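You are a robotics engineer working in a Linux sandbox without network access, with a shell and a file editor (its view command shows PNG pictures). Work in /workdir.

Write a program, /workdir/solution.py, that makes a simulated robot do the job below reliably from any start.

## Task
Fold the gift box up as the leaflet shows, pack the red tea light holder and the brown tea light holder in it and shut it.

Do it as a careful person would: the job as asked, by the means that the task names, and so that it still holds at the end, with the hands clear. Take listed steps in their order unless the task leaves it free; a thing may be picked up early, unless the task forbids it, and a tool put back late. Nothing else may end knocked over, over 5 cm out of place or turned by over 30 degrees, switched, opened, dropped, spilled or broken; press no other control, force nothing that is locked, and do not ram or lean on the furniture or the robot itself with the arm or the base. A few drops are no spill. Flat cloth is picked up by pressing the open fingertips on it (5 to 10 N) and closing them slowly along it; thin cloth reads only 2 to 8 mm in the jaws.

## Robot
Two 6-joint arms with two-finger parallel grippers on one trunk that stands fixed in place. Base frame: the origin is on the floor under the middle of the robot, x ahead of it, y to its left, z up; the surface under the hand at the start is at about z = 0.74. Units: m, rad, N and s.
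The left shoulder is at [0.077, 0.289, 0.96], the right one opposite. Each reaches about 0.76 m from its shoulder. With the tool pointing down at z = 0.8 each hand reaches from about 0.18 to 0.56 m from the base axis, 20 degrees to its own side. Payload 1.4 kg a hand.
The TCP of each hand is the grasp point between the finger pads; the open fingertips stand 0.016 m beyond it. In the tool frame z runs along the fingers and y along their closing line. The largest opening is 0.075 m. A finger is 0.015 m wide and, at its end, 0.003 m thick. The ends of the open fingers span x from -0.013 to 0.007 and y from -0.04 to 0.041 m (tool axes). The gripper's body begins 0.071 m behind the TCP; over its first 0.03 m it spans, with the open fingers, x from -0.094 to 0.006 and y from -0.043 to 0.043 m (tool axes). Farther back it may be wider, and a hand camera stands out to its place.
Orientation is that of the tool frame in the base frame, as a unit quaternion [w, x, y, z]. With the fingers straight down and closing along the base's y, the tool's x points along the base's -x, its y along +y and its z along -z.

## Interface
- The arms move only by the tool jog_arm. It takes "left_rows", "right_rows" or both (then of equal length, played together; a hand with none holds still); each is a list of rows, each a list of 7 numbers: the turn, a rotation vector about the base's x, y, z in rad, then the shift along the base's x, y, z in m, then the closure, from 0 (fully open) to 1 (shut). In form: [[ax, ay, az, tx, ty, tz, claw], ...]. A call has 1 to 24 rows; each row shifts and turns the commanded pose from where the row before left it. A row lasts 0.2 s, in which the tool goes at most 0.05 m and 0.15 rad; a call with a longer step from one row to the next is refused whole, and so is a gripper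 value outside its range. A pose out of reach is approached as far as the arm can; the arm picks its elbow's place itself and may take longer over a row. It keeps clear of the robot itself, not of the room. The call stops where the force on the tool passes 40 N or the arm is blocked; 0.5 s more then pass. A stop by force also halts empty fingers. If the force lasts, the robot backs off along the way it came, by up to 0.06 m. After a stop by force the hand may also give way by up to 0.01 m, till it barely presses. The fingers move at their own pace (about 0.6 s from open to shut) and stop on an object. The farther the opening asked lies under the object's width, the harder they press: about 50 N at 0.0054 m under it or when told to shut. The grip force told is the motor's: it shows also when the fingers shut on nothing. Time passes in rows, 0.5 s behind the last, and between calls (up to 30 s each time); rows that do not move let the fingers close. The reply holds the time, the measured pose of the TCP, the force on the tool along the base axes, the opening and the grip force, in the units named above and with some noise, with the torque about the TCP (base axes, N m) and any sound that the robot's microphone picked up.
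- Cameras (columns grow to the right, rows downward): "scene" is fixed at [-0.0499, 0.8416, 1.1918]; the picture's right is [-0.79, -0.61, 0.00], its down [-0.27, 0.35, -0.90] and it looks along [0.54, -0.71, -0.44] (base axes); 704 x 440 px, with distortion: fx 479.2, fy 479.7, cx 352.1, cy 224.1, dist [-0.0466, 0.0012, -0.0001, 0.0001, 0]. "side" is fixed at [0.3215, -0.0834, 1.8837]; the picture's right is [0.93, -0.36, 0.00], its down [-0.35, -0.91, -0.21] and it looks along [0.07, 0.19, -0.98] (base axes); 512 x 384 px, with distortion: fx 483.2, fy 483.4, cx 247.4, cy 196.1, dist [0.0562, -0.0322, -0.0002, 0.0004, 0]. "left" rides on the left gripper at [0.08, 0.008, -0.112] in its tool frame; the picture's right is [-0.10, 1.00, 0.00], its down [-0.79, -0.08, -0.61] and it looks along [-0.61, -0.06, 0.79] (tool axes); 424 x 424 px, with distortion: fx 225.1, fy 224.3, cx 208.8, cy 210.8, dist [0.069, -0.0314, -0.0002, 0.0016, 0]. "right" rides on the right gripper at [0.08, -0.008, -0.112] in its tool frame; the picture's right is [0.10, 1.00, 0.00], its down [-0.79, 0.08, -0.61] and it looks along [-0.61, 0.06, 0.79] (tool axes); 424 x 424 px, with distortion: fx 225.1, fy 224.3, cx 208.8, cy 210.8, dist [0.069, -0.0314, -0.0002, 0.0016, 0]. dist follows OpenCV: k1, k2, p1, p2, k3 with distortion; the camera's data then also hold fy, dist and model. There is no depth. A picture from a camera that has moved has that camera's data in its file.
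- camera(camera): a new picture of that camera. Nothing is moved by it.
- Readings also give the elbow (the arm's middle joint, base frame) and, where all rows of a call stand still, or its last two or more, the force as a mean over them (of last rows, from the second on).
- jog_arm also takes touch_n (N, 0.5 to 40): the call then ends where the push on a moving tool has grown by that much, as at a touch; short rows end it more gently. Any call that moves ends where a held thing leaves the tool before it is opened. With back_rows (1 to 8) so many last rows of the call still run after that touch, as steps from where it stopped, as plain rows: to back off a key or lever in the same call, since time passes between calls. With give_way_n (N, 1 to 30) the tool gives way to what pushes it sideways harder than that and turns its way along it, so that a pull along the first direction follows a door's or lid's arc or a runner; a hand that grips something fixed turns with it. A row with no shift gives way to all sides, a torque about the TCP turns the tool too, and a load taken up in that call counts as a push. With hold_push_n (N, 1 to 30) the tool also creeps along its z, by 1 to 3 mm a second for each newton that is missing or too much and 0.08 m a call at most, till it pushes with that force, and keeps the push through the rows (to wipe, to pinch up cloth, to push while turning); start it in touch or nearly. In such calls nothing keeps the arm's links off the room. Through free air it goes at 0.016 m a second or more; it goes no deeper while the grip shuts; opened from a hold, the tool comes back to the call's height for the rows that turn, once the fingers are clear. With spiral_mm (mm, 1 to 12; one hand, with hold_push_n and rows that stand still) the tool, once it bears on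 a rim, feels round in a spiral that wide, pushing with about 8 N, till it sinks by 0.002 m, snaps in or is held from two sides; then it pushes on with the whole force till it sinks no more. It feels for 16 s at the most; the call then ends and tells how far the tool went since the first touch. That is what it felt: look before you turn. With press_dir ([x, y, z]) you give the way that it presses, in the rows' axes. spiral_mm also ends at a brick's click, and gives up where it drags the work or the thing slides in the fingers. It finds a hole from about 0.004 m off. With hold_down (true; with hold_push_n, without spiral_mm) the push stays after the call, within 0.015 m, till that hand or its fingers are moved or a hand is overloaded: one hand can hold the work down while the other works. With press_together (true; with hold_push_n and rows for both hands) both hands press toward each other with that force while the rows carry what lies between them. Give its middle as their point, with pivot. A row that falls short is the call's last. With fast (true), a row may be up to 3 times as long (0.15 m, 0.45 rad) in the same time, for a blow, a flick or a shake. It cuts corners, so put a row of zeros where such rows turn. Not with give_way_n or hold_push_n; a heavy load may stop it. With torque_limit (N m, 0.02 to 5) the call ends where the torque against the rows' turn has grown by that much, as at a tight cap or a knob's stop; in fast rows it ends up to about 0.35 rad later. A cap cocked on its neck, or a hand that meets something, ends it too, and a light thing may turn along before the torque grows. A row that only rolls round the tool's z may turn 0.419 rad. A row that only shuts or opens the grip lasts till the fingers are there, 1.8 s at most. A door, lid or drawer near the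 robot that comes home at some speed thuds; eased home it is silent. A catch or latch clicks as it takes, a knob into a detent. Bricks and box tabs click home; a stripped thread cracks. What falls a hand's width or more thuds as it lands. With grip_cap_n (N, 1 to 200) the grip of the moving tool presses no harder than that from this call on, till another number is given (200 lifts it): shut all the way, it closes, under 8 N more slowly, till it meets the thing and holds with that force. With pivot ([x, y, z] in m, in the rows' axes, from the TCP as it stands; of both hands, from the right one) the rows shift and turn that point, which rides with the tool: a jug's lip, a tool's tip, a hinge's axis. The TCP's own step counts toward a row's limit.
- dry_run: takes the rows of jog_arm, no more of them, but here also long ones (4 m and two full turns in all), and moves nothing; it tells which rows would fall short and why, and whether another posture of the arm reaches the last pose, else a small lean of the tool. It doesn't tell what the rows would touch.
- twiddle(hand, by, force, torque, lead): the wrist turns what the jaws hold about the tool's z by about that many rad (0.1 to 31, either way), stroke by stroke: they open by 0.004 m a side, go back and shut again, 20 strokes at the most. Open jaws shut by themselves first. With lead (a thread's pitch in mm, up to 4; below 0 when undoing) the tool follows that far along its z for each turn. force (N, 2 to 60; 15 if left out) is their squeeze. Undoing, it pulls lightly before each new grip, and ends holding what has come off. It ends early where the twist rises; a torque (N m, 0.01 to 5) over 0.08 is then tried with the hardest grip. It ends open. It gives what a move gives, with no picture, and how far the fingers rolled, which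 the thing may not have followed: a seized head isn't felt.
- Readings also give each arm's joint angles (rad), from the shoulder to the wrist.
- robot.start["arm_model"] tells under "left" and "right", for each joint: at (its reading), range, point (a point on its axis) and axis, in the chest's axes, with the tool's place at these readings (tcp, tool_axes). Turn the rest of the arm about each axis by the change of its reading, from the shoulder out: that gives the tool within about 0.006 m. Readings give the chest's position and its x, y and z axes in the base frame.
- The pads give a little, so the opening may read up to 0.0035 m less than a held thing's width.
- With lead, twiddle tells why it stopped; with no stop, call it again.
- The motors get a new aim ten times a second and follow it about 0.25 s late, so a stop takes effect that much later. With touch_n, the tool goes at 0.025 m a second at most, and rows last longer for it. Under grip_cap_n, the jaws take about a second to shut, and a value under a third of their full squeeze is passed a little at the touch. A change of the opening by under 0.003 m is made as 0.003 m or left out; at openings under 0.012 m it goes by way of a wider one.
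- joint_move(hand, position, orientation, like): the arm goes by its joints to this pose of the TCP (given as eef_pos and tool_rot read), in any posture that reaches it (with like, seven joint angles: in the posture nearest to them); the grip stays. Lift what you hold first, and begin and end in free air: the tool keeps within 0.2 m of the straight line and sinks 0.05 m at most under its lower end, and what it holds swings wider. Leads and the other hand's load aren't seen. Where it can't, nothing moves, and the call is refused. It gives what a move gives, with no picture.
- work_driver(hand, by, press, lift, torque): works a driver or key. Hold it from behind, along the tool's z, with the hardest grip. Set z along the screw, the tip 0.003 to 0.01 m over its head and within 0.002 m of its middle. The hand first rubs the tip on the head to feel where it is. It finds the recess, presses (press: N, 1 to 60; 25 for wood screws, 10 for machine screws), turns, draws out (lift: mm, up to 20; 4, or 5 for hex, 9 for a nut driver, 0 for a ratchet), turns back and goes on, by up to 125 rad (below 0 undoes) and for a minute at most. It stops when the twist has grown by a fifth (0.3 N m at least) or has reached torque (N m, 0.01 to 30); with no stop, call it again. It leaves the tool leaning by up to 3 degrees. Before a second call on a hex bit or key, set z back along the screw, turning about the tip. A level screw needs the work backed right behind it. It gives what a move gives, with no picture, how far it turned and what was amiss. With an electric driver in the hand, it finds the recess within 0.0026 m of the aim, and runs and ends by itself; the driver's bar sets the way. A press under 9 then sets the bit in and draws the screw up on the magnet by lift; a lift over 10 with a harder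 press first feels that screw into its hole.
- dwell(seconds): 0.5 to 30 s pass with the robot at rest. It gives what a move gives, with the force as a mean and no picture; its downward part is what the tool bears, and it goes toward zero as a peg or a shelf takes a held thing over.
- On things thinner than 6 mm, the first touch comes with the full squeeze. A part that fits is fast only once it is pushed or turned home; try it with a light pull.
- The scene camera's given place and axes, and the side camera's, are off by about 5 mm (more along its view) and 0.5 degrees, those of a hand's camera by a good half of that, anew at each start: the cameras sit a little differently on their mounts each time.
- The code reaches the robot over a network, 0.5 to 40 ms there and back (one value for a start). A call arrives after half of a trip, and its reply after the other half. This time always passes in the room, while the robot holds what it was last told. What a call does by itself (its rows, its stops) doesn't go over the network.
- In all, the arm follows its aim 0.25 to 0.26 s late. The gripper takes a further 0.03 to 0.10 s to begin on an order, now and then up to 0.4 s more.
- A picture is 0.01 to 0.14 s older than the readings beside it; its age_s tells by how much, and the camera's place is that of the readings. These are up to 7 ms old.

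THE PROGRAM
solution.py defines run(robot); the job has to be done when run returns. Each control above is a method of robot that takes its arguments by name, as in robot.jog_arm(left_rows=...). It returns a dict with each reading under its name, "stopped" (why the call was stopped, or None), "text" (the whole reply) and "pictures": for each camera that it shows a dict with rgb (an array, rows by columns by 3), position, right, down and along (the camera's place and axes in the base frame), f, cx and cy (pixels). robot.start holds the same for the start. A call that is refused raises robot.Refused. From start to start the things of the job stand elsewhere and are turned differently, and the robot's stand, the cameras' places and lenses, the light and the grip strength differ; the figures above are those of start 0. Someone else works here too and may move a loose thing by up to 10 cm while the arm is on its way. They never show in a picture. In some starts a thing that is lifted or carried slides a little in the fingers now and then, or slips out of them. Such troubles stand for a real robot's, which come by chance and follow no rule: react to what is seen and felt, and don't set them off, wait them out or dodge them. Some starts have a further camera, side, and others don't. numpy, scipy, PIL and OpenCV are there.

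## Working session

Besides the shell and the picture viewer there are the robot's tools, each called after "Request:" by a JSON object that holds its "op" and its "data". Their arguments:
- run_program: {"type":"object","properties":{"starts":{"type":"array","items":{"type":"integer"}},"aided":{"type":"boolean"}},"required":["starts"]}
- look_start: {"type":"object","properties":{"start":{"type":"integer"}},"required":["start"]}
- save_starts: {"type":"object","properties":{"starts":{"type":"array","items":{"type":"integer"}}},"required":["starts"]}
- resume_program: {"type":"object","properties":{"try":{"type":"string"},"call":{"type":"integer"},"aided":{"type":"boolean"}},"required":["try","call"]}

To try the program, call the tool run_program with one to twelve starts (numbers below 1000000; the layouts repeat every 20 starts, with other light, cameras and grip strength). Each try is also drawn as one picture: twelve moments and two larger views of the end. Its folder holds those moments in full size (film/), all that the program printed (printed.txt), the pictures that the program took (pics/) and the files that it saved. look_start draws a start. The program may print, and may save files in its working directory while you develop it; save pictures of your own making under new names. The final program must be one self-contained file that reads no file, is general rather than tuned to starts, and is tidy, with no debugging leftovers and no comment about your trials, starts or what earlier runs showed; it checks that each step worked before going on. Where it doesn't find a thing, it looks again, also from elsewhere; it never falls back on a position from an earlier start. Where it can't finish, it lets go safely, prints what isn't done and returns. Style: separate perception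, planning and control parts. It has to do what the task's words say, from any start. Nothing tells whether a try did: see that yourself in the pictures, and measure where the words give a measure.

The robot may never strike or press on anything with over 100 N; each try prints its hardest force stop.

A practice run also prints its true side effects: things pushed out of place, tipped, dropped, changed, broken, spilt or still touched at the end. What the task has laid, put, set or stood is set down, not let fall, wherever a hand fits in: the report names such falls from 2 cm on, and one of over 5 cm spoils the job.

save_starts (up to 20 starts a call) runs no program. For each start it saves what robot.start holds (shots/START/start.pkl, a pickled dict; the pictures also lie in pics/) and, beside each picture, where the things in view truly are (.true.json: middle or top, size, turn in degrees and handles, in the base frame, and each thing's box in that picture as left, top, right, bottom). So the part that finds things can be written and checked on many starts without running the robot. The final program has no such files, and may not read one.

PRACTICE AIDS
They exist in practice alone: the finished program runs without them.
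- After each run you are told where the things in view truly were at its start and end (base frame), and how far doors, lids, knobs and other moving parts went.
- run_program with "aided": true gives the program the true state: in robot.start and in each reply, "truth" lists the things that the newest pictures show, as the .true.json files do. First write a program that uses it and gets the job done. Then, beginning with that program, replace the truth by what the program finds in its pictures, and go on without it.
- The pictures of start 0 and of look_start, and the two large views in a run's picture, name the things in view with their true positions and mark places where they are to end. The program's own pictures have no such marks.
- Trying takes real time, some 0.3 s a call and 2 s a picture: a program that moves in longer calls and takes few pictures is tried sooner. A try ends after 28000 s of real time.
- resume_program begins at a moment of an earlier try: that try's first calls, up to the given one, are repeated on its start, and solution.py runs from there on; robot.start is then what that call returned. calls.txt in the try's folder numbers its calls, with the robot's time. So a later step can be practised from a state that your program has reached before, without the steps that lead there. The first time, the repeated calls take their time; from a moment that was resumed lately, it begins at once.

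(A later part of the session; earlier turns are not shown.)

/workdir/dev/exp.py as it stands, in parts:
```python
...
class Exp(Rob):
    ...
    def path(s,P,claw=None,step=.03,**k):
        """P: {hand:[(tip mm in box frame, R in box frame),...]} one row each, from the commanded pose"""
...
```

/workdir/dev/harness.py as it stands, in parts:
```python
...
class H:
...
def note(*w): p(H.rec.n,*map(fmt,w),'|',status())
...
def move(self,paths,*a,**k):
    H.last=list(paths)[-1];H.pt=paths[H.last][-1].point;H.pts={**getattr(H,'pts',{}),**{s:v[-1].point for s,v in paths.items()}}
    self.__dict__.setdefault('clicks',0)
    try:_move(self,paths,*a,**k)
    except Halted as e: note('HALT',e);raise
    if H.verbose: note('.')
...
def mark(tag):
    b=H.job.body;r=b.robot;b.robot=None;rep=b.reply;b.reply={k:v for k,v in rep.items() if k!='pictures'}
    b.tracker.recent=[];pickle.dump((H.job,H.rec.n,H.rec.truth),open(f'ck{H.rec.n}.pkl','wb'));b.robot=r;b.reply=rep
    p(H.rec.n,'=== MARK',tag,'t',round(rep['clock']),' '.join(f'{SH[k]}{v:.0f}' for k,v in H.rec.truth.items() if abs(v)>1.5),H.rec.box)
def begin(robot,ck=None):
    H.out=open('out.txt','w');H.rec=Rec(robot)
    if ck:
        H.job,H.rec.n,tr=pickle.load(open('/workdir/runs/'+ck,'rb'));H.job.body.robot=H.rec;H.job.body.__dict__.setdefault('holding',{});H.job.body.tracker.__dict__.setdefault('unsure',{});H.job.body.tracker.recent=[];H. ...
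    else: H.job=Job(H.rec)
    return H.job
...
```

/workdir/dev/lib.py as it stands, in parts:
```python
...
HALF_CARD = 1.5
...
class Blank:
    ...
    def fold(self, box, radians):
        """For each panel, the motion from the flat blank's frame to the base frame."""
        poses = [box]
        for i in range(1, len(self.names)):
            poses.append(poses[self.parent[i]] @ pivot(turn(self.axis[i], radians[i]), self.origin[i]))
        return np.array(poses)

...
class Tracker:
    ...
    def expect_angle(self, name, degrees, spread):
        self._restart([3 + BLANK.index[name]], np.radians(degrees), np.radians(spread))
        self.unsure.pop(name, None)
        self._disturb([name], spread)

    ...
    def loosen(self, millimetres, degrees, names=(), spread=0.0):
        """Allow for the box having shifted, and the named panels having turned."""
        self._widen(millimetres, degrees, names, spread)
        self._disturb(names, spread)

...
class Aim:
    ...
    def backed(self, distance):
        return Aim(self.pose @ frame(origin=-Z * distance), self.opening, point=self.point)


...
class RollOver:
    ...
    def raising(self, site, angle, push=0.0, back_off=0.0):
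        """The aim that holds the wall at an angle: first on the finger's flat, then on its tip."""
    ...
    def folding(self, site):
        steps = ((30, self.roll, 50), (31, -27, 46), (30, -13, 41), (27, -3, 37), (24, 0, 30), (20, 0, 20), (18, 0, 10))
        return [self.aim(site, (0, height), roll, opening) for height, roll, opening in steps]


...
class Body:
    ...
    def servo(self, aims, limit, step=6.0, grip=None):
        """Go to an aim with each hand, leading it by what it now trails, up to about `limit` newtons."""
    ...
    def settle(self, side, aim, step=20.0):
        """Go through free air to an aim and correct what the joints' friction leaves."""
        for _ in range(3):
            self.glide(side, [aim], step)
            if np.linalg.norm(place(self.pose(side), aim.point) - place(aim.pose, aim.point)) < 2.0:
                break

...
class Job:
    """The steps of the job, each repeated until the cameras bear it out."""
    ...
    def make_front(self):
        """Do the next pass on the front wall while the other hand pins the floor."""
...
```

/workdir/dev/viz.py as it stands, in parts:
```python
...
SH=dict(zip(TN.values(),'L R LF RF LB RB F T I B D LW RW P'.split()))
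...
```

```bash
cd /workdir; cat src/60_control.py; cat dev/harness.py
```

```text
# ======================================================================================
# Control
# ======================================================================================

class Halted(Exception):
    """The robot stopped a move or could not follow it."""


class Body:
    """Moves the arms to aims and takes pictures, keeping the tracker in step."""

    def __init__(self, robot):
        self.robot, self.reply = robot, robot.start
        self.arms = {side: Arm(robot.start["arm_model"][side], robot.start["chest position"]) for side in SIDES}
        self.tracker = Tracker(self.arms)
        self.planner = Planner(self.tracker)
        self.command = {side: self.read_pose(side) for side in SIDES}
        self.wanted_opening = {side: OPEN for side in SIDES}
        self.mount_shifts = {side: [] for side in SIDES}
        self.table_colours = {side: [] for side in SIDES}
        self.lenses = {}
        self.holding = {}
        self.clicks = 0

    def read_pose(self, side):
        w, x, y, z = self.reply[side + "_tool_rot"]
        return frame(Rotation.from_quat([x, y, z, w]).as_matrix(), 1000 * np.array(self.reply[side + "_eef_pos"]))

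    def reading(self, side):
        """The joint angles as read, less what the links give under the present load."""
        q, aimed = self.arms[side].solve(np.array([self.read_pose(side), self.command[side]]))
        if np.isnan(q).any():
            return np.array(self.reply[side + "_joint angles"])[Arm.JOINTS]
        return q - Arm.FLEX * np.nan_to_num(aimed - q)

    def opening(self, side):
        return 1000 * self.reply[side + "_gripper_width"]

    def pose(self, side):
        return self.tracker.hand_pose(side, self.reading(side))

    def here(self, side):
        return Aim(self.pose(side), self.wanted_opening[side])

    def force(self, side, point):
        """The force that a point of the tool exerts, judged by how far the joints trail their aim."""
        arm, q = self.arms[side], self.reading(side)
        torque = Arm.STIFFNESS * (arm.solve(self.command[side]) - q) / (1 + Arm.FLEX)
        weight = 1 / np.array([0.4, 0.7, 0.5, 0.06, 0.06, 0.08])
        leverage = arm.leverage(q, place(arm.pose(q), point))
        return np.linalg.lstsq(leverage * weight[:, None], np.nan_to_num(torque) * weight, rcond=None)[0]

    def _rows(self, paths, step):
        """Rows that take each hand through its aims, in step with the other hand.

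        Also gives the commanded poses before and after the rows, and the aim that each row is heading for.
        """
        goals = {side: self.arms[side].pose(self.planner.joints(side, aims)[1]) for side, aims in paths.items()}
        if np.isnan(list(goals.values())).any():
            raise Halted("an aim is out of reach")
        rows, commands, heading_for = {side: [] for side in paths}, {side: [self.command[side]] for side in paths}, []
        for k in range(len(next(iter(paths.values())))):
            ways = {side: way_between(commands[side][-1], goals[side][k]) for side in paths}
            count = 1 + int(max(max(np.linalg.norm(way[:3]) / 0.14, np.linalg.norm(way[3:]) / step)
                                for way in ways.values()))
            heading_for += [k] * count
            for side, aims in paths.items():
                start, opening = commands[side][-1], aims[k - 1].opening if k else self.wanted_opening[side]
                for share in np.arange(1, count + 1) / count:
                    closure = np.clip(1 - (opening + share * (aims[k].opening - opening)) / OPEN, 0, 1)
                    rows[side].append(np.r_[ways[side] / np.repeat([count, 1000 * count], 3), closure].tolist())
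                    commands[side].append(blend(start, goals[side][k], share))
        return rows, commands, heading_for

    def _fall_short(self, last_rows, report):
        """Work out where the commands stand after a row, given by its two ends, was not followed to its end."""
        short = 1000 * float((re.findall(r"short by ([\d.]+) m", report) or [0])[0])
        for side, (start, end) in last_rows.items():
            self.command[side] = blend(end, start, min(short / (np.linalg.norm(end[:3, 3] - start[:3, 3]) + 0.1), 1))

    def move_together(self, paths, step=8.0, grip=None, slips=0):
        """Take hands through their aims, by at most `step` a row, with the grip limited to `grip` newtons.

        Card that folds between the jaws feels like a thing slipping out; so many `slips` are passed over.
        """
        rows, commands, heading_for = self._rows(paths, step)
        options = {} if grip is None else {"grip_cap_n": grip}
        for first in range(0, len(heading_for), 24):
            self.reply = self.robot.jog_arm(**{side + "_rows": rows[side][first:first + 24] for side in rows}, **options)
            self.clicks += self.reply.get("heard", "").count("click")
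            trouble = self.reply["stopped"] or next((v for k, v in self.reply.items() if "reach" in k), "")
            row = min(first + int((re.findall(r"row (\d+)", trouble) or [24])[0]), len(heading_for)) - 1
            for side in paths:
                self.command[side], self.wanted_opening[side] = commands[side][row + 1], OPEN * (1 - rows[side][row][6])
            if self.reply["stopped"]:
                self.command = {side: self.read_pose(side) for side in SIDES}
            elif trouble:
                self._fall_short({side: commands[side][row:row + 2] for side in paths}, trouble)
            if slips and "left the tool" in trouble:
                note("slip", row)
                for side in set(self.holding) - set(paths):
                    self.move(side, [self.holding[side]])
                return self.move_together({side: aims[heading_for[row]:] for side, aims in paths.items()},
                                          step, grip, slips - 1)
            if trouble:
                raise Halted(trouble)
        self.holding.update({side: aims[-1] for side, aims in paths.items()})

    def move(self, side, aims, step=8.0, grip=None, slips=0):
        self.move_together({side: aims}, step, grip, slips)

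    def servo(self, aims, limit, step=6.0, grip=None):
        """Go to an aim with each hand, leading it by what it now trails, up to about `limit` newtons."""
        paths = {}
        for side, aim in aims.items():
            arm, reading = self.arms[side], self.reading(side)
            most = limit * np.linalg.norm(arm.leverage(reading, place(arm.pose(reading), aim.point)), axis=1)
            lead = np.clip(arm.solve(self.command[side]) - reading, -most / Arm.STIFFNESS, most / Arm.STIFFNESS)
            pose = self.tracker.hand_pose(side, self.tracker.joints_for(side, aim.pose)[1] + lead)
            paths[side] = [Aim(pose, aim.opening, point=aim.point)]
        self.move_together(paths, step, grip, slips=2)

    def glide(self, side, aims, step=20.0):
        """Move through free air; the next move then starts from where the hand has truly come to rest."""
        self.move(side, aims, step)
        self.command[side] = self.read_pose(side)
        del self.holding[side]

    def settle(self, side, aim, step=20.0):
        """Go through free air to an aim and correct what the joints' friction leaves."""
        for _ in range(3):
            self.glide(side, [aim], step)
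            if np.linalg.norm(place(self.pose(side), aim.point) - place(aim.pose, aim.point)) < 2.0:
                break

    def rise(self, side, ahead=0.0, height=75.0):
        """Lift a hand until its fingertips are that high above the table, first going so far away from the trunk."""
        here = self.here(side).moved(frame(origin=X * ahead))
        lowest = carry(here.pose, fingertip(np.array([-1, 1]), self.opening(side)))[:, 2].min()
        if ahead or lowest < TABLE + height - 8:
            self.glide(side, [here.raised(4)] * (ahead > 0) + [here.raised(max(TABLE + height - lowest, 4))])

    def _route(self, side, aim):
        second, arm = other(side), self.arms[other(side)]
        joints = np.array([self.reading(second), arm.solve(self.command[second])])
        spheres = arm.spheres(np.where(np.isnan(joints), joints[0], joints), self.opening(second))
        opening = max(aim.opening, self.opening(side))
        return self.planner.route(side, self.reading(side), aim, opening, spheres.reshape(-1, 3))

    def travel(self, side, aim, make_way=True):
        """Go through free air to an aim, if need be after sending the other arm out of the way."""
        for attempt in range(3):
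            try:
                self.rise(side, 15 * attempt)
                route, room = self._route(side, aim)
                if make_way and (room < 0.6 or attempt):
                    self.park(other(side))
                    route, room = self._route(side, aim)
                if room > 0:
                    return self.glide(side, route, 45.0)
            except Halted:
                pass
        raise Halted("no free way")

    def wait(self, seconds):
        if seconds >= 0.5:
            self.reply = self.robot.dwell(seconds=float(min(seconds, 30)))

    def place_view(self, view):
        """Give a view the best pose now known for it."""
        if self.mount_shifts[view.side]:
            view.mount = frame(origin=np.median(self.mount_shifts[view.side], 0)) @ view.given_mount
        view.pose = self.tracker.camera_pose(view)

    def view(self, side):
        """A new picture from a hand's camera."""
        picture, second = self.robot.camera(camera=side)["pictures"][side], other(side)
        view = HandView(picture, side, self.reading(side), self.read_pose(side))
        shifts, colours = self.mount_shifts[side], self.table_colours[side]
        if self.opening(side) > OPEN - 0.5 and len(shifts) < 7 and self.pose(side)[2, 3] > TABLE + 50:
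            shifts += [shift for shift in [mount_shift(view)] if shift is not None]
        self.place_view(view)
        view.hide_own_hand(self.opening(side))
        if side not in self.lenses:
            self.lenses[side] = deepcopy(view)
        true = self.reading(second) + self.tracker.state[Tracker.OFFSETS[second]]
        view.hide_spheres(self.arms[second].spheres(true, self.opening(second)), SPHERE_RADII)
        if len(colours) < 5:
            colours.append(view.table_colour())
        view.classify(np.median(colours, 0))
        return view

    def view_of(self, target, sides=SIDES, **where):
        """A picture of a point of the table from above."""
        options = self.planner.rate_card_room(viewing_options(np.array(target, float), **where), spare=2)
        plan = self.planner.choose(options, sides=sides)
        if plan.side is None:
            raise Halted("no place to look from")
        self.travel(plan.side, plan.work.aims[0])
        return self.view(plan.side)

    def park(self, side):
        way = 1 if side == "left" else -1
        aim = tip_aim(np.eye(4), (235, way * 520, 925), spin(Z, way * 55 + 90) @ attitude(1), OPEN)
        if np.linalg.norm(aim.pose[:3, 3] - self.pose(side)[:3, 3]) > 30:
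            self.travel(side, aim, make_way=False)

    def let_go(self, side):
        """Ease a hand off whatever it touches, open it a little and lift it clear."""
        for attempt in range(4):
            with suppress(Halted):
                loose = Aim(self.pose(side), min(max(self.opening(side) + 12, self.wanted_opening[side]), OPEN))
                self.glide(side, [loose] * 4 + [loose.backed(12)] * (attempt == 0), 8)
                self.rise(side, 10 * attempt)
                return self.glide(side, [Aim(self.pose(side), OPEN)] * 3)
"""dev wrapper: logs calls, truth, overlays; checkpoints for resume"""
import pickle,time,traceback,os,sys
from viz import *
import lib
np.set_printoptions(precision=1,suppress=True,linewidth=200)
class Rec:
    def __init__(s,robot,n=0):
        s.robot=robot;s.start=robot.start;s.Refused=robot.Refused;s.n=n;s.truth={};s.box=None;s.extra=[];s.seen(robot.start)
    def seen(s,r):
        s.fresh=tangles(r.get('truth'));s.truth.update(s.fresh)
        for t in r.get('truth') or []:
            if t['name']=='gift box': s.box=(round(t['centre'][0]*1000),round(t['centre'][1]*1000),round(t['centre'][2]*1000)-741,t['yaw'],t['tilt'])
        std={'stopped','text','clock','truth','pictures','chest position','chest axes','taken','arm_model'}
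        s.extra+=[(s.n,k,v) for k,v in r.items() if k not in std and not k.startswith(('left_','right_')) and 'joints allow' not in k and 'head pan' not in k]
    def __getattr__(s,name):
        f=getattr(s.robot,name)
        def g(**k):
            s.n+=1;r=f(**k);s.seen(r);return r
        return g
class H:
    job=None;rec=None;out=None;last='left';looks=[];verbose=False;cheat=False
def p(*a): print(*a,file=H.out,flush=True)
def fmt(a): return f'{a:.1f}' if isinstance(a,(float,np.floating)) else str(a.round(1)) if isinstance(a,np.ndarray) else str(a)
def status():
    b=H.job.body;s=H.last;T=b.tracker;pt=getattr(H,'pt',fingertip(0,0.))
    M=inverse(T.box)@b.pose(s);F=T.box[:3,:3].T@b.force(s,pt);ex=H.rec.extra;H.rec.extra=[]
    return f"{s[0]} {fmt(place(M,pt))} F{F.round().astype(int)} f{np.linalg.norm(b.reply[s+'_wrist_force']):.0f} w{b.opening(s):.0f} g{b.reply[s+'_grasp_force']:.0f} | "+' '.join(f'{SH[k]}{v:.0f}'+'?'*(k not in H.rec.fresh) for k,v in H.rec.truth.items() if abs(v)>1.5 and (H.watch is None or SH[k] in H.watch))+(f' {ex}'[:150] if ex and 'stops so far' not in str(ex) and 'stopped' not in str(ex) else '')
H.watch=None
def note(*w): p(H.rec.n,*map(fmt,w),'|',status())
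lib.note=note
_move=Body.move_together
def move(self,paths,*a,**k):
    H.last=list(paths)[-1];H.pt=paths[H.last][-1].point;H.pts={**getattr(H,'pts',{}),**{s:v[-1].point for s,v in paths.items()}}
    self.__dict__.setdefault('clicks',0)
    try:_move(self,paths,*a,**k)
    except Halted as e: note('HALT',e);raise
    if H.verbose: note('.')
Body.move_together=move
_obs=Tracker.observe
def observe(self,view,search=0.):
    side,reading=view.side,view.reading
    before=(self.state.copy(),self.covariance.copy(),dict(self.correction));h0=inverse(self.box)@self.hand_pose(side,reading);vague=list(self.unsure)
    if H.cheat:
        for n,v in H.rec.fresh.items(): self.expect_angle(n,v,.5)
        if H.rec.box and np.hypot(*(self.state[:2]-H.rec.box[:2]))>28: search=max(search,50)
    ok=_obs(self,view,search);h1=inverse(self.box)@self.hand_pose(side,reading);H.last=side
    cv2.imwrite(f'look{H.rec.n:03d}.jpg',overlay(view,self.panel_poses()))
    tr=H.rec.truth
    H.looks.append((H.rec.n,side,view.data,np.packbits(view.usable),reading,view.mount,before,dict(tr),H.rec.box,search,np.median(H.job.body.table_colours[side],0),set(H.rec.fresh)))
    e=np.r_[self.state[:2],np.degrees(self.state[2])]-np.array(H.rec.box or (0,)*5)[[0,1,3]]
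    p(H.rec.n,'  look',side[0],f'q{self.quality:.2f}/{overlap(view,self.panel_poses()):.2f} j{(h1[:3,3]-h0[:3,3]).round().astype(int)}',' '.join(f'{SH[n]}={self.angle(n):.0f}{"~"*(n in self.unsure)}({tr.get(n,np.nan):.0f}{"?"*(n not in H.rec.fresh)})' for n in BLANK.names[1:] if n in vague or n in self.unsure or (n in H.rec.fresh and abs(self.angle(n)-tr[n])>4)),'err',e.round().astype(int))
    return ok
Tracker.observe=observe
def mark(tag):
    b=H.job.body;r=b.robot;b.robot=None;rep=b.reply;b.reply={k:v for k,v in rep.items() if k!='pictures'}
    b.tracker.recent=[];pickle.dump((H.job,H.rec.n,H.rec.truth),open(f'ck{H.rec.n}.pkl','wb'));b.robot=r;b.reply=rep
    p(H.rec.n,'=== MARK',tag,'t',round(rep['clock']),' '.join(f'{SH[k]}{v:.0f}' for k,v in H.rec.truth.items() if abs(v)>1.5),H.rec.box)
def begin(robot,ck=None):
    H.out=open('out.txt','w');H.rec=Rec(robot)
    if ck:
        H.job,H.rec.n,tr=pickle.load(open('/workdir/runs/'+ck,'rb'));H.job.body.robot=H.rec;H.job.body.__dict__.setdefault('holding',{});H.job.body.tracker.__dict__.setdefault('unsure',{});H.job.body.tracker.recent=[];H.job.__dict__.setdefault('guesses',[{}]);H.rec.truth={**tr,**H.rec.truth}
    else: H.job=Job(H.rec)
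    return H.job
def guarded(f):
    def run(robot):
        t=time.time()
        try: f(robot)
        except BaseException: p(traceback.format_exc()[-1500:])
        p('wall',round(time.time()-t),'clock',H.job.body.reply['clock'],'n',H.rec.n)
        pickle.dump(H.looks,open('looks.pkl','wb'))
    return run
def snap(cam='scene'): 
    r=H.rec.camera(camera=cam);cv2.imwrite(f'snap{H.rec.n:03d}.jpg',r['pictures'][cam]['rgb'][...,::-1])
def both(*w):
    b=H.job.body;T=b.tracker;x,y,_,yaw,tilt=H.rec.box;B=frame(spin(Z,yaw),(x,y,741.5));o=[]
    for s in SIDES:
        pt=H.pts.get(s,fingertip(0,0.));o.append(f"{s[0]}{place(inverse(B)@b.pose(s),pt).round().astype(int)} F{(B[:3,:3].T@b.force(s,pt)).round().astype(int)} w{b.opening(s):.0f}")
    p(H.rec.n,*map(fmt,w),*o,' '.join(f'{SH[k]}{v:.0f}'+'?'*(k not in H.rec.fresh) for k,v in H.rec.truth.items() if SH[k] in 'B D LW RW P'.split()),H.rec.box)
lib.both=both
TAGS='survey S1 S2 T E1 E2 E3 E4 R W1 W2 P B H1 H2 D'.split()+['x']*9
def drive(robot,ck=None,first=None,last=None):
    j=ck if isinstance(ck,Job) else begin(robot,ck);on=first is None
    try:
        for tag,(_,step) in zip(TAGS,j.steps()):
            on=on or tag==first
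            if not on: continue
            step();mark(tag)
            if tag==last: break
    except (Unfinished,Halted) as e: p('UNFINISHED',e);mark('fail')
    snap()
    return j
```

```bash
cd /workdir; awk '/^class RollOver/,/^def roll_over_options/' src/50_planning.py; awk '/^def roll_over_options/,/^class Pinch/' src/50_planning.py | head -40; awk '/^class Aim/,/^def /' src/50_planning.py | head -70; cat dev/whole.py
```

```text
class RollOver:
    """Two passes of one hand that make the double front wall.  Points are in the frame of its crease.

    In the first, the outer finger goes under the inner wall, stands the front wall up by it and bends
    it over.  In the second, that finger holds the front wall up while the inner one folds the inner
    wall down, and both squeeze.
    """

    flip: int
    pitch: float
    along: float
    roll: float

    READY = 68.0

    def aim(self, site, tip, roll, opening, force=(0, 0)):
        """The aim that has the outer fingertip at a point."""
        return tip_aim(site, (tip[0], self.along, tip[1]), attitude(self.flip, roll, self.pitch), opening,
                       self.flip, (force[0], 0, force[1]))

    def bending(self, site, wall, bend, push=0.0, back_off=0.0):
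        """The aim with the outer fingertip on the inner wall, at these angles of the front wall and of the fold."""
        tip = polar(48.2, wall) + polar(36, wall + bend) + polar(HALF_CARD + back_off, wall + bend - 90)
        roll = np.interp(bend, (85, 135), (self.roll, -10))
        return self.aim(site, np.maximum(tip, (-99, 1.5)), roll, 30, polar(push, wall + bend + 90))

    def approach(self, site, wall, bend):
        """Aims from free air to the inner wall; while that lies low they lead in under its edge."""
        x, z = polar(48.2, wall) + polar(52, wall + bend)
        if z > 40:
            return [self.bending(site, wall, bend, back_off=distance) for distance in (18, 4)]
        return [self.aim(site, (x + offset, max(z - 20, 1.5)), self.roll, 30) for offset in (14, -9)]

    def sweep(self, site, wall, bend):
        """Aims that stand the front wall up and bend the inner wall over; the front wall gives a little at the end."""
        angles = [(a, bend + 12) for a in np.linspace(wall, 92, 9)[1:]]
        angles += [(np.interp(b, (95, 140), (92, 78)), b) for b in np.linspace(bend + 12, 140, 11)[1:]]
        return [self.bending(site, *pair) for pair in angles + angles[-1:]]

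    def raising(self, site, angle, push=0.0, back_off=0.0):
        """The aim that holds the wall at an angle: first on the finger's flat, then on its tip."""
        slope = self.roll + 90
        if angle < slope:
            tip = polar(50.5, angle + 3) - 18 * polar(1, slope)
        else:
            tip = polar(np.interp(angle, (slope, 90), (33, 30)), angle) + polar(HALF_CARD, angle - 90)
        opening = np.interp(angle, (60, 95), (OPEN, 58))
        return self.aim(site, np.maximum(tip + (back_off, 0), (0, 2)), self.roll, opening, polar(push, angle + 90))

    def folding(self, site):
        steps = ((30, self.roll, 50), (31, -27, 46), (30, -13, 41), (27, -3, 37), (24, 0, 30), (20, 0, 20), (18, 0, 10))
        return [self.aim(site, (0, height), roll, opening) for height, roll, opening in steps]


def roll_over_options(planner, bend):
def roll_over_options(planner, bend):
    """Ways to make the front wall; if the fold is not yet bent far, they have room for both passes."""
    site = BLANK.crease_frame(planner.tracker.panel_poses(), "front wall")
    wall, options = planner.tracker.angle("front wall"), []
    for flip, pitch, along, roll in product((1, -1), (0, -12, 12, -24, 24), (20, 0, 40), (-42, -36)):
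        fold = RollOver(flip, pitch, along * flip, roll)
        first = fold.raising(site, max(wall, 30), back_off=10)
        aims = [first.raised(70), first.backed(30), first, fold.raising(site, 90, 8), *fold.folding(site)[2::2]]
        if bend < RollOver.READY or wall < 25:
            first = fold.approach(site, wall, bend)[0]
            aims = [first.raised(70), first.backed(30), first, fold.bending(site, 92, 30, 7),
                    fold.bending(site, 92, 90, 7), *aims[3:]]
        options.append(Option(fold, aims, abs(pitch) / 100 + abs(along - 20) / 400 + (roll + 42) / 40))
    return planner.rate_card_room(options, moving_with("front wall") + ["near front ear", "far front ear"])


@dataclass
class Pinch:
class Aim:
    """A pose of a hand, its opening, and the force that it exerts at a point of the tool."""

    pose: np.ndarray
    opening: float
    force: np.ndarray = field(default_factory=lambda: np.zeros(3))
    point: np.ndarray = field(default_factory=lambda: fingertip(0, 0.0))

    def moved(self, motion):
        return Aim(motion @ self.pose, self.opening, rotate(motion[:3, :3], self.force), self.point)

    def raised(self, height):
        return Aim(frame(origin=Z * height) @ self.pose, self.opening, point=self.point)

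    def backed(self, distance):
        return Aim(self.pose @ frame(origin=-Z * distance), self.opening, point=self.point)


def attitude(flip, roll=0.0, pitch=0.0):
import sys;sys.path.insert(0,'/workdir/dev')
from harness import *
@guarded
def run(robot):
    H.cheat=False
    drive(robot)
```

```bash
cd /workdir
cat > dev/exp1.py <<'E'
import sys;sys.path.insert(0,'/workdir/dev')
from harness import *
class Stop(Exception): pass
def part1(self,side,fold):
    body, tracker = self.body, self.tracker
    site, start = self.site("front wall"), tracker.angle("front wall")
    first = fold.raising(site, start, back_off=10)
    body.settle(side, first.backed(30))
    body.settle(side, first, 8)
    tracker.expect_angle("front wall", 45, 15)
    tracker.loosen(3, 1, ["wall top", "inner wall"], 8)
    for angle in [*np.linspace(start, 93, 7)[1:], 93]:
        body.servo({side: fold.raising(site, angle)}, 10, 4)
    self.exp=(side,fold,site)
    mark('X')
    raise Stop
Job.roll_over=part1
@guarded
def run(robot):
    H.cheat=True
    t=round(robot.start['clock'])
    ck={1193:'069_start33/ck478.pkl',933:'069_start26/ck377.pkl',903:'069_start30/ck376.pkl',807:'069_start32/ck304.pkl'}
    j=begin(robot,ck[min(ck,key=lambda k:abs(k-t))])
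    H.watch='L R LF RF F T I'.split()
    try:
        for _ in range(2): j.make_front()
    except Stop: pass
E
cp dev/exp1.py solution.py; grep -n "SH=" dev/viz.py; head -3 runs/069_start33/calls.txt | cut -c1-200
```

```text
4:SH=dict(zip(TN.values(),'L R LF RF LB RB F T I B D LW RW P'.split()))
1 3.8 s jog_arm
2 3.8 s camera
3 6.8 s jog_arm
```

View /workdir/runs/069_start24/film/06_302s.png

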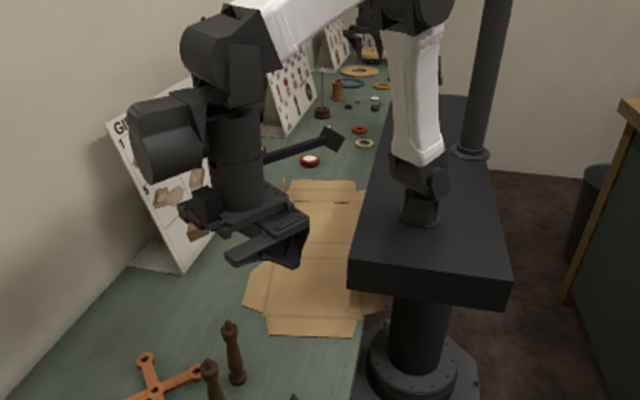

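Request:
{"op": "resume_program", "data": {"try": "069_start33", "call": 478, "aided": true}}

```text
start 33: the program ran to its end; ended at 1299 s after 58 calls; force stops 0; side effects: gift is still touched; gift front is still touched; picture: runs/070_start33/film.png
truly, at the start (base frame, m): gift box middle [0.236, 0.131, 0.741], turned 2.0 degrees; tea light holder middle [0.283, -0.149, 0.749], turned -130.0 degrees; gift box inside top [0.236, 0.132, 0.743], turned 2.0 degrees; tea light holder middle [0.451, -0.105, 0.749], turned -72.0 degrees; gift box right side middle [0.346, 0.135, 0.741], turned to 0.0 degrees (shut 90.0, open 0.0); mill foot middle [0.405, -0.458, 0.827], turned -90.0 degrees; gift box right front ear middle [0.35, 0.027, 0.741], turned to -0.0 degrees (shut 90.0, open 0.0); pepper mill leaflet middle [0.533, -0.458, 0.887], turned -90.0 degrees; mill barrel middle [0.39, -0.663, 0.775], turned -90.0 degrees; gift box front wall middle [0.24, 0.025, 0.741], turned to -0.0 degrees (shut 90.0, open 0.0); gift box leaflet middle [0.532, 0.202, 0.887], turned -90.0 degrees; gift box right back ear middle [0.342, 0.24, 0.741], turned to 0.0 degrees (shut 90.0, open 0.0); gift box wall top middle [0.241, -0.002, 0.741], turned to -0.0 degrees (shut 90.0, open 0.0); gift box back wall middle [0.232, 0.236, 0.741], turned to -0.0 degrees (shut 90.0, open 0.0); gift box inner wall middle [0.242, -0.029, 0.741], turned to 0.0 degrees (shut 90.0, open 0.0); mill knob middle [0.355, -0.338, 0.75], turned -90.0 degrees
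truly, at the end (base frame, m): gift box middle [0.304, 0.161, 0.741], turned -1.0 degrees; tea light holder middle [0.227, -0.174, 0.749], turned -132.0 degrees; gift box inside top [0.304, 0.163, 0.743], turned -1.0 degrees; tea light holder middle [0.283, -0.426, 0.749], turned -87.0 degrees; gift box wall top middle [0.302, 0.079, 0.792], turned to 54.8 degrees (shut 90.0, open 0.0); gift box inner wall middle [0.303, 0.106, 0.795], turned to 35.4 degrees (shut 90.0, open 0.0); gift box front wall middle [0.302, 0.078, 0.766], turned to 86.4 degrees (shut 90.0, open 0.0); gift box back wall middle [0.306, 0.267, 0.741], turned to 0.2 degrees (shut 90.0, open 0.0); gift box left back ear middle [0.243, 0.244, 0.768], turned to 83.1 degrees (shut 90.0, open 0.0); gift box right back ear middle [0.367, 0.241, 0.767], turned to 83.4 degrees (shut 90.0, open 0.0); gift box right front ear middle [0.361, 0.081, 0.768], turned to 89.2 degrees (shut 90.0, open 0.0); gift box left front ear middle [0.243, 0.084, 0.768], turned to 89.1 degrees (shut 90.0, open 0.0); gift box left side middle [0.215, 0.163, 0.766], turned to 84.8 degrees (shut 90.0, open 0.0); gift box right side middle [0.392, 0.159, 0.766], turned to 85.8 degrees (shut 90.0, open 0.0); gift box lid middle [0.308, 0.367, 0.742], turned to -0.1 degrees (shut 90.0, open 0.0); gift box left lid wing middle [0.207, 0.373, 0.742], turned to 0.1 degrees (shut 90.0, open 0.0)
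truly, parts that move: gift box right side turns from 90 (shut) to 0 (open) degrees: 0 at the start, 0 to 145.4 on the way, 85.8 at the end; gift box right front ear turns from 90 (shut) to 0 (open) degrees: -0 at the start, -26 to 139.5 on the way, 89.2 at the end; gift box front wall turns from 90 (shut) to 0 (open) degrees: -0 at the start, -0.2 to 90.9 on the way, 86.4 at the end; gift box right back ear turns from 90 (shut) to 0 (open) degrees: 0 at the start, -25.9 to 140.1 on the way, 83.4 at the end; gift box wall top turns from 90 (shut) to 0 (open) degrees: -0 at the start, -0 to 93.4 on the way, 54.8 at the end; gift box back wall turns from 90 (shut) to 0 (open) degrees: -0 at the start, -0.4 to 0.3 on the way, 0.2 at the end; gift box inner wall turns from 90 (shut) to 0 (open) degrees: 0 at the start, 0 to 62.4 on the way, 35.4 at the end; gift box left side turns from 90 (shut) to 0 (open) degrees: -0 at the start, -0 to 144.5 on the way, 84.8 at the end
```

Request:
{"op": "resume_program", "data": {"try": "069_start30", "call": 376, "aided": true}}

```text
start 30: the program ran to its end; ended at 1004 s after 58 calls; force stops 0; side effects: gift is still touched; gift front is still touched; picture: runs/071_start30/film.png
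truly, at the start (base frame, m): gift box middle [0.28, 0.261, 0.741], turned 2.0 degrees; tea light holder middle [0.249, -0.044, 0.749], turned -63.0 degrees; gift box inside top [0.28, 0.263, 0.743], turned 2.0 degrees; tea light holder middle [0.464, -0.034, 0.749], turned 18.0 degrees; pepper mill leaflet middle [0.533, -0.408, 0.887], turned -90.0 degrees; mill foot middle [0.405, -0.408, 0.827], turned -90.0 degrees; mill knob middle [0.355, -0.288, 0.75], turned -90.0 degrees; mill collar middle [0.255, -0.288, 0.748], turned -90.0 degrees; gift box back wall middle [0.277, 0.367, 0.741], turned to -0.0 degrees (shut 90.0, open 0.0); gift box right back ear middle [0.388, 0.369, 0.741], turned to 0.0 degrees (shut 90.0, open 0.0); gift box lid middle [0.275, 0.467, 0.741], turned to 0.0 degrees (shut 90.0, open 0.0); mill barrel middle [0.39, -0.613, 0.775], turned -90.0 degrees; mill head middle [0.335, -0.193, 0.759], turned -90.0 degrees; gift box right lid wing middle [0.375, 0.473, 0.741], turned to 0.0 degrees (shut 90.0, open 0.0); gift box leaflet middle [0.533, 0.252, 0.887], turned -90.0 degrees; gift box left back ear middle [0.167, 0.363, 0.741], turned to 0.0 degrees (shut 90.0, open 0.0)
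truly, at the end (base frame, m): gift box middle [0.32, 0.131, 0.741], turned 0.0 degrees; tea light holder middle [0.261, -0.395, 0.749], turned -93.0 degrees; gift box inside top [0.32, 0.133, 0.743], turned 0.0 degrees; tea light holder middle [0.334, -0.345, 0.749], turned -177.0 degrees; gift box wall top middle [0.32, 0.048, 0.793], turned to 30.5 degrees (shut 90.0, open 0.0); gift box inner wall middle [0.32, 0.073, 0.797], turned to 59.5 degrees (shut 90.0, open 0.0); gift box front wall middle [0.32, 0.048, 0.766], turned to 85.6 degrees (shut 90.0, open 0.0); gift box back wall middle [0.32, 0.237, 0.741], turned to 0.2 degrees (shut 90.0, open 0.0); gift box left back ear middle [0.257, 0.213, 0.769], turned to 83.3 degrees (shut 90.0, open 0.0); gift box right back ear middle [0.382, 0.213, 0.768], turned to 83.5 degrees (shut 90.0, open 0.0); gift box right front ear middle [0.38, 0.053, 0.769], turned to 88.9 degrees (shut 90.0, open 0.0); gift box left front ear middle [0.259, 0.053, 0.769], turned to 88.8 degrees (shut 90.0, open 0.0); gift box left side middle [0.23, 0.132, 0.765], turned to 82.4 degrees (shut 90.0, open 0.0); gift box right side middle [0.409, 0.131, 0.765], turned to 83.7 degrees (shut 90.0, open 0.0); gift box lid middle [0.32, 0.338, 0.742], turned to -0.2 degrees (shut 90.0, open 0.0); gift box left lid wing middle [0.22, 0.341, 0.742], turned to 0.3 degrees (shut 90.0, open 0.0)
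truly, parts that move: gift box back wall turns from 90 (shut) to 0 (open) degrees: -0 at the start, -0.6 to 0.2 on the way, 0.2 at the end; gift box right back ear turns from 90 (shut) to 0 (open) degrees: 0 at the start, -17.7 to 140.3 on the way, 83.5 at the end; gift box lid turns from 90 (shut) to 0 (open) degrees: 0 at the start, -0.2 to 0.3 on the way, -0.2 at the end; gift box right lid wing turns from 90 (shut) to 0 (open) degrees: 0 at the start, 0 to 0.2 on the way, 0.2 at the end; gift box left back ear turns from 90 (shut) to 0 (open) degrees: 0 at the start, -14.3 to 140.1 on the way, 83.3 at the end; gift box right side turns from 90 (shut) to 0 (open) degrees: 0 at the start, 0 to 142.3 on the way, 83.7 at the end; gift box left lid wing turns from 90 (shut) to 0 (open) degrees: 0 at the start, 0 to 0.4 on the way, 0.3 at the end; gift box lid flap turns from 90 (shut) to 0 (open) degrees: 0 at the start, 0 to 0.1 on the way, 0 at the end
```

View /workdir/runs/069_start24/film.png

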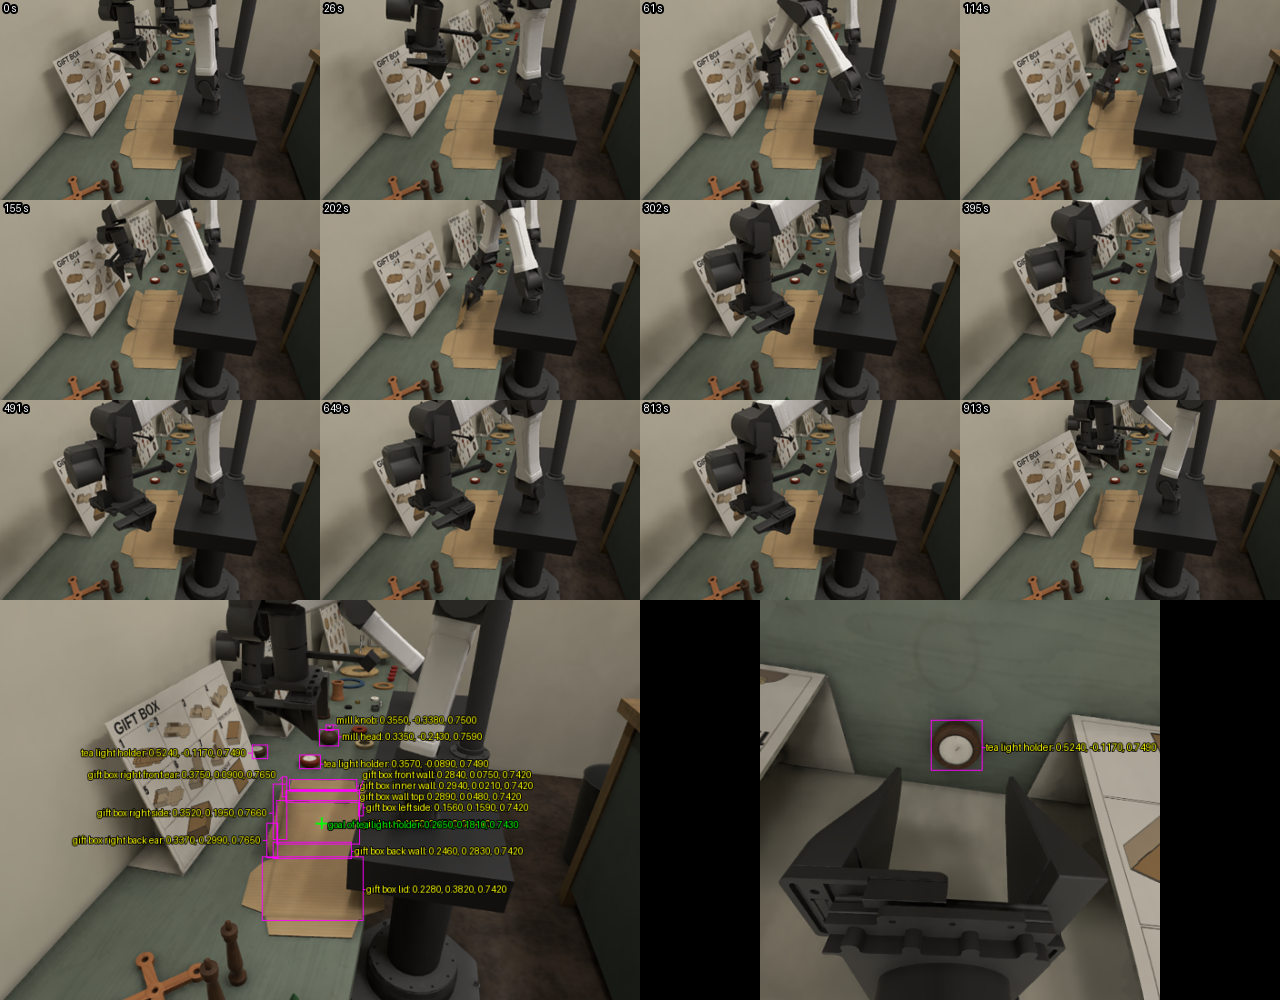

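```bash
cd /workdir; awk '/^class Room/,0' src/40_scene.py; grep -n "SPHERE" -A12 src/10_geometry.py | head -60
```

```text
class Room:
    """What stands on the table round the box, as a height for every spot.

    Until it has been surveyed, the whole table counts as crowded and the leaflets as near.
    """

    CELL = 5.0
    CORNER = np.array([60.0, -800.0, TABLE])
    SHAPE = (140, 340, 70)
    CROWDED = 150.0
    LEAFLET_SLOPE = 2.6
    LEAFLET_HEIGHT = 300.0

    def __init__(self):
        self.x, self.y, self.z = (low + self.CELL * np.arange(n) for low, n in zip(self.CORNER, self.SHAPE))
        self.front = 230.0
        self.heights = np.maximum(self.CROWDED, self._bank(np.full(len(self.y), 455.0)))
        self.furnish([])

    def _bank(self, foot):
        return np.clip((self.x[:, None] - foot) * self.LEAFLET_SLOPE, 0, self.LEAFLET_HEIGHT)

    def _round(self, point, radius):
        return np.hypot(self.x[:, None] - point[0], self.y - point[1]) < radius

    def survey(self, views, poses, holders):
        """Carve away all space through which some view shows bare table or the blank.

        Views that disagree a little would carve a small thing away, so on the table itself they vote.
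        """
        levels = np.arange(0, self.CROWDED + 1, 10)
        points = np.stack(np.meshgrid(self.x, self.y, TABLE + levels, indexing="ij"), -1)
        free, table, votes = np.zeros(points.shape[:3], bool), np.zeros(points.shape[:2], bool), 0
        free[..., -1] = True
        for view in views:
            blank = cv2.dilate(draw_box(poses, view.pixels, view.usable.shape), np.ones((9, 9), np.uint8)) > 0
            bare = cv2.medianBlur(np.uint8(view.table | (view.card & blank)), 3)
            bare = cv2.morphologyEx(bare, cv2.MORPH_CLOSE, np.ones((4, 4), np.uint8))
            pixels = view.pixels(points)
            free |= view.sample(cv2.erode(bare, np.ones((5, 5), np.uint8)), pixels, 0) > 0
            table |= view.sample(cv2.medianBlur(np.uint8(view.table), 5), pixels[:, :, 0], 0) > 0
            steep = unit(view.pose[:3, 3] - points[:, :, 0])[..., 2].clip(0) ** 4
            votes += steep * view.sample(view.usable * (1 - 1.3 * bare), pixels[:, :, 0], 0)
        heights, known = levels[free.argmax(-1)], np.zeros(table.shape, bool)
        self.front = np.percentile(self.x[table.argmax(0)][table.sum(0) > 20], 25)
        for holder in holders:
            known |= self._round(holder.foot, HOLDER_RADIUS + np.where(heights > 30, 17, 32))
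        blank = draw_box(poses, lambda p: (p - self.CORNER)[:, 1::-1] / self.CELL, heights.shape)
        known |= binary_dilation(blank, np.ones((5, 5)))
        heights[known] = 0
        first, foot = self.x[(heights == 0).argmax(0)], self.x[::-1][(heights[::-1] == 0).argmax(0)]
        known |= (self.x[:, None] < self.front + 100) | (self.x[:, None] > foot - 25)
        heights = np.maximum(heights, 20 * binary_opening((votes > 0) & ~known, np.ones((2, 2))))
        heights = np.where(self.x[:, None] > foot, self._bank(foot), heights)
        heights[self.x[:, None] < np.clip(first, self.front + 20, self.front + 60)] = 0
        self.heights = heights
        self.furnish(holders)

    def furnish(self, holders):
        """Work out the distance from every point to the things, these holders included."""
        heights = self.heights.copy()
        for holder in holders:
            heights[self._round(holder.foot, HOLDER_RADIUS)] = HOLDER_HEIGHT + 2
        self.distance = np.uint8(distance_transform_edt(self.z - TABLE >= heights[..., None], self.CELL).clip(0, 255))

    def clearance(self, points):
        cells = ((points - self.CORNER) / self.CELL + 0.5).astype(int).clip(0, np.array(self.SHAPE) - 1)
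        return self.distance[cells[..., 0], cells[..., 1], cells[..., 2]].astype(float)
117:HAND_SPHERES = [(0, 1, 11, 5, 1), (-3, 2, 0, 8, 1), (4, 5, -15, 9, 1), (3, 7, -35, 13, 1), (5, 23, -54, 12, 1),
118-                (-15, 4, -14, 8, 1), (-30, 10, -30, 11, 1), (-52, 10, -42, 11, 1), (-72, 14, -53, 11, 1),
119-                (-20, 16, -46, 12, 1), (-45, 24, -57, 13, 1), (-90, 20, -61, 14, 1),
120-                (-3, 46, -92, 12, 0), (-91, 43, -84, 13, 0), (-46, 34, -111, 14, 0), (-42, 0, -158, 37, 0),
121-                (-46, 0, -170, 39, 0), (88, 0, -128, 22, 0), (23, 0, -130, 18, 0), (-99, 0, -114, 13, 0)]
122:WRIST_SPHERES = [(-71, 0, -7, 48), (-17, 0, -51, 50), (0, 0, -91, 57)]
123:FOREARM_SPHERES = [(14, 0, -64, 34), (-6, 0, -129, 43), (0, 0, -180, 45), (10, 0, -230, 45), (60, 0, -245, 45)]
124:UPPER_ARM_SPHERES = [(0, 0, -60, 46), (0, 0, -125, 44)]
125:_HAND = np.array(HAND_SPHERES + [(x, -y, z, r, f) for x, y, z, r, f in HAND_SPHERES if y], float)
126:SPHERE_RADII = np.r_[_HAND[:, 3], [s[3] for s in WRIST_SPHERES + FOREARM_SPHERES + UPPER_ARM_SPHERES]]
127:BULKY = (SPHERE_RADII > 12) | (SPHERE_RADII == 5)
128-
129-
130-def fingertip(finger, opening):
131-    """The inner tip corner of finger +1 or -1 (0: between the two) in the tool frame."""
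132-    finger, opening = np.broadcast_arrays(finger, opening)
133-    return np.stack([np.full(opening.shape, TIP_X - 2), finger * opening / 2,
134-                     np.full(opening.shape, TIP_Z)], -1)
135-
136-
137-def hand_spheres(opening):
138-    spread = np.asarray(opening, float)[..., None, None] / 2
139-    return _HAND[:, :3] + spread * (np.sign(_HAND[:, 1]) * _HAND[:, 4])[:, None] * Y
--
223:            carry(links[..., 3, :, :], self.wrist + np.array(WRIST_SPHERES)[:, :3]),
224:            carry(links[..., 2, :, :], self.points[3] + np.array(FOREARM_SPHERES)[:, :3]),
225:            carry(links[..., 1, :, :], self.points[2] + np.array(UPPER_ARM_SPHERES)[:, :3])], -2)
```

```bash
cd /workdir; for r in 070_start33 071_start30; do W=150 tools/k $r 0 2000 | grep -vE "look|plan" | sed -n '3,30p'; grep -E "swept" runs/$r/out.txt | sed -n 8,19p | sed 's/.*| //' ; done | cut -c1-120 | grep -vE "swept \|" ; grep -m3 "HALT" runs/069_start24/out.txt | cut -c1-400
```

```text
536 === MARK X t 1299 F86 T55 I35 (304, 161, 0, -1.0, 0)
wall 46 clock 1298.6 n 536
R85 RF90 F90 T13 I19 L84 LF90
R85 RF91 F91 T17 I23 L84 LF91
R85 RF91 F91 T21 I26 L84 LF91
R85 RF93 F91 T40 I28 L84 LF93
R85 RF94 F91 T50 I28 L84 LF95
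R85 RF97 F91 T63 I28 L85 LF97
R85 RF97 F91 T62 I32 L85 LF97
R85 RF96 F91 T60 I46 L85 LF96
R89 RF90 F88 T92 I53 L89 LF90
R89 RF90 F88 T93 I54 L89 LF90
R89 RF90 F88 T92 I54 L89 LF90
R89 RF90 F88 T93 I62 L89 LF90
434 === MARK X t 1004 T30 I60 F86 (320, 131, 0, 0.0, 0)
wall 39 clock 1003.5 n 434
R84 L82 T10 I23 F88 LF89 RF89
R84 L82 T12 I26 F91 LF91 RF91
R84 L82 T17 I31 F91 LF92 RF92
R84 L82 T28 I37 F91 LF93 RF93
R84 L82 T40 I38 F91 LF95 RF94
R84 L83 T51 I39 F91 LF97 RF96
R84 L84 T52 I48 F91 LF97 RF96
R85 L85 T53 I74 F88 LF91 RF91
R85 L85 T53 I82 F87 LF89 RF89
R86 L86 T53 I88 F88 LF89 RF89
R86 L86 T53 I96 F88 LF89 RF89
R86 L86 T54 I101 F89 LF89 RF89
119 HALT stopped in row 2 (right hand): the arm was blocked (forearm on something outside); the commanded pose is now the measured one | r [ 157.4 -332.8  111. ] F[0 0 0] f1 w75 g0 | R86? RB-7? RF-7
128 HALT stopped in row 2 (right hand): the arm was blocked (forearm on something outside); the commanded pose is now the measured one | r [ 155.7 -331.9  110.3] F[0 0 0] f5 w75 g0 | R86? RB-7? RF-7
137 HALT stopped in row 2 (right hand): the arm was blocked (forearm on something outside); the commanded pose is now the measured one | r [ 163.  -330.8  105. ] F[0 0 0] f19 w75 g0 | R86? RB-7? RF-7
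```

```bash
cd /workdir; cat > dev/exp2.py <<'E'
import sys;sys.path.insert(0,'/workdir/dev')
from harness import *
def setup(robot):
    t=round(robot.start['clock'])
    ck={1299:'070_start33/ck536.pkl',1004:'071_start30/ck434.pkl'}
    j=begin(robot,ck[min(ck,key=lambda k:abs(k-t))])
    H.watch='L R F T I'.split()
    return j,j.body,*j.exp
def fine():
    return ' '.join(f'{SH[k]}{v:.1f}' for k,v in H.rec.truth.items() if SH[k] in 'FTI')
E
cat > solution.py <<'E'
import sys;sys.path.insert(0,'/workdir/dev')
from exp2 import *
@guarded
def run(robot):
    j,body,side,fold,site=setup(robot)
    for aim in fold.folding(site)[:5]:
        body.servo({side: aim}, 11, 4, grip=12)
    note("fold")
    for z in (18,12,6):
        body.servo({side:fold.aim(site, (0, z), 0, 28)},10,4);note('down',z)
    for o in (22,18,14,11,8,0,0,0):
        body.move(side, [fold.aim(site, (HALF_CARD, 8), 0, o, (-3, -2))] * 3, slips=2);note('sq',o,fine(),body.clicks)
    for g in (16,22,30):
        body.move(side, [fold.aim(site, (HALF_CARD, 8), 0, 0, (-3, -2))] * 5, grip=g, slips=2);note('cap',g,fine(),body.clicks)
    for o in (12,15,20):
        body.move(side, [fold.aim(site, (HALF_CARD, 8), 0, o, (-3, -2))] * 3, slips=2);note('op',o,fine(),body.clicks)
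    print(open('out.txt').read()[-1950:])
E
```

```text
(no output)
```

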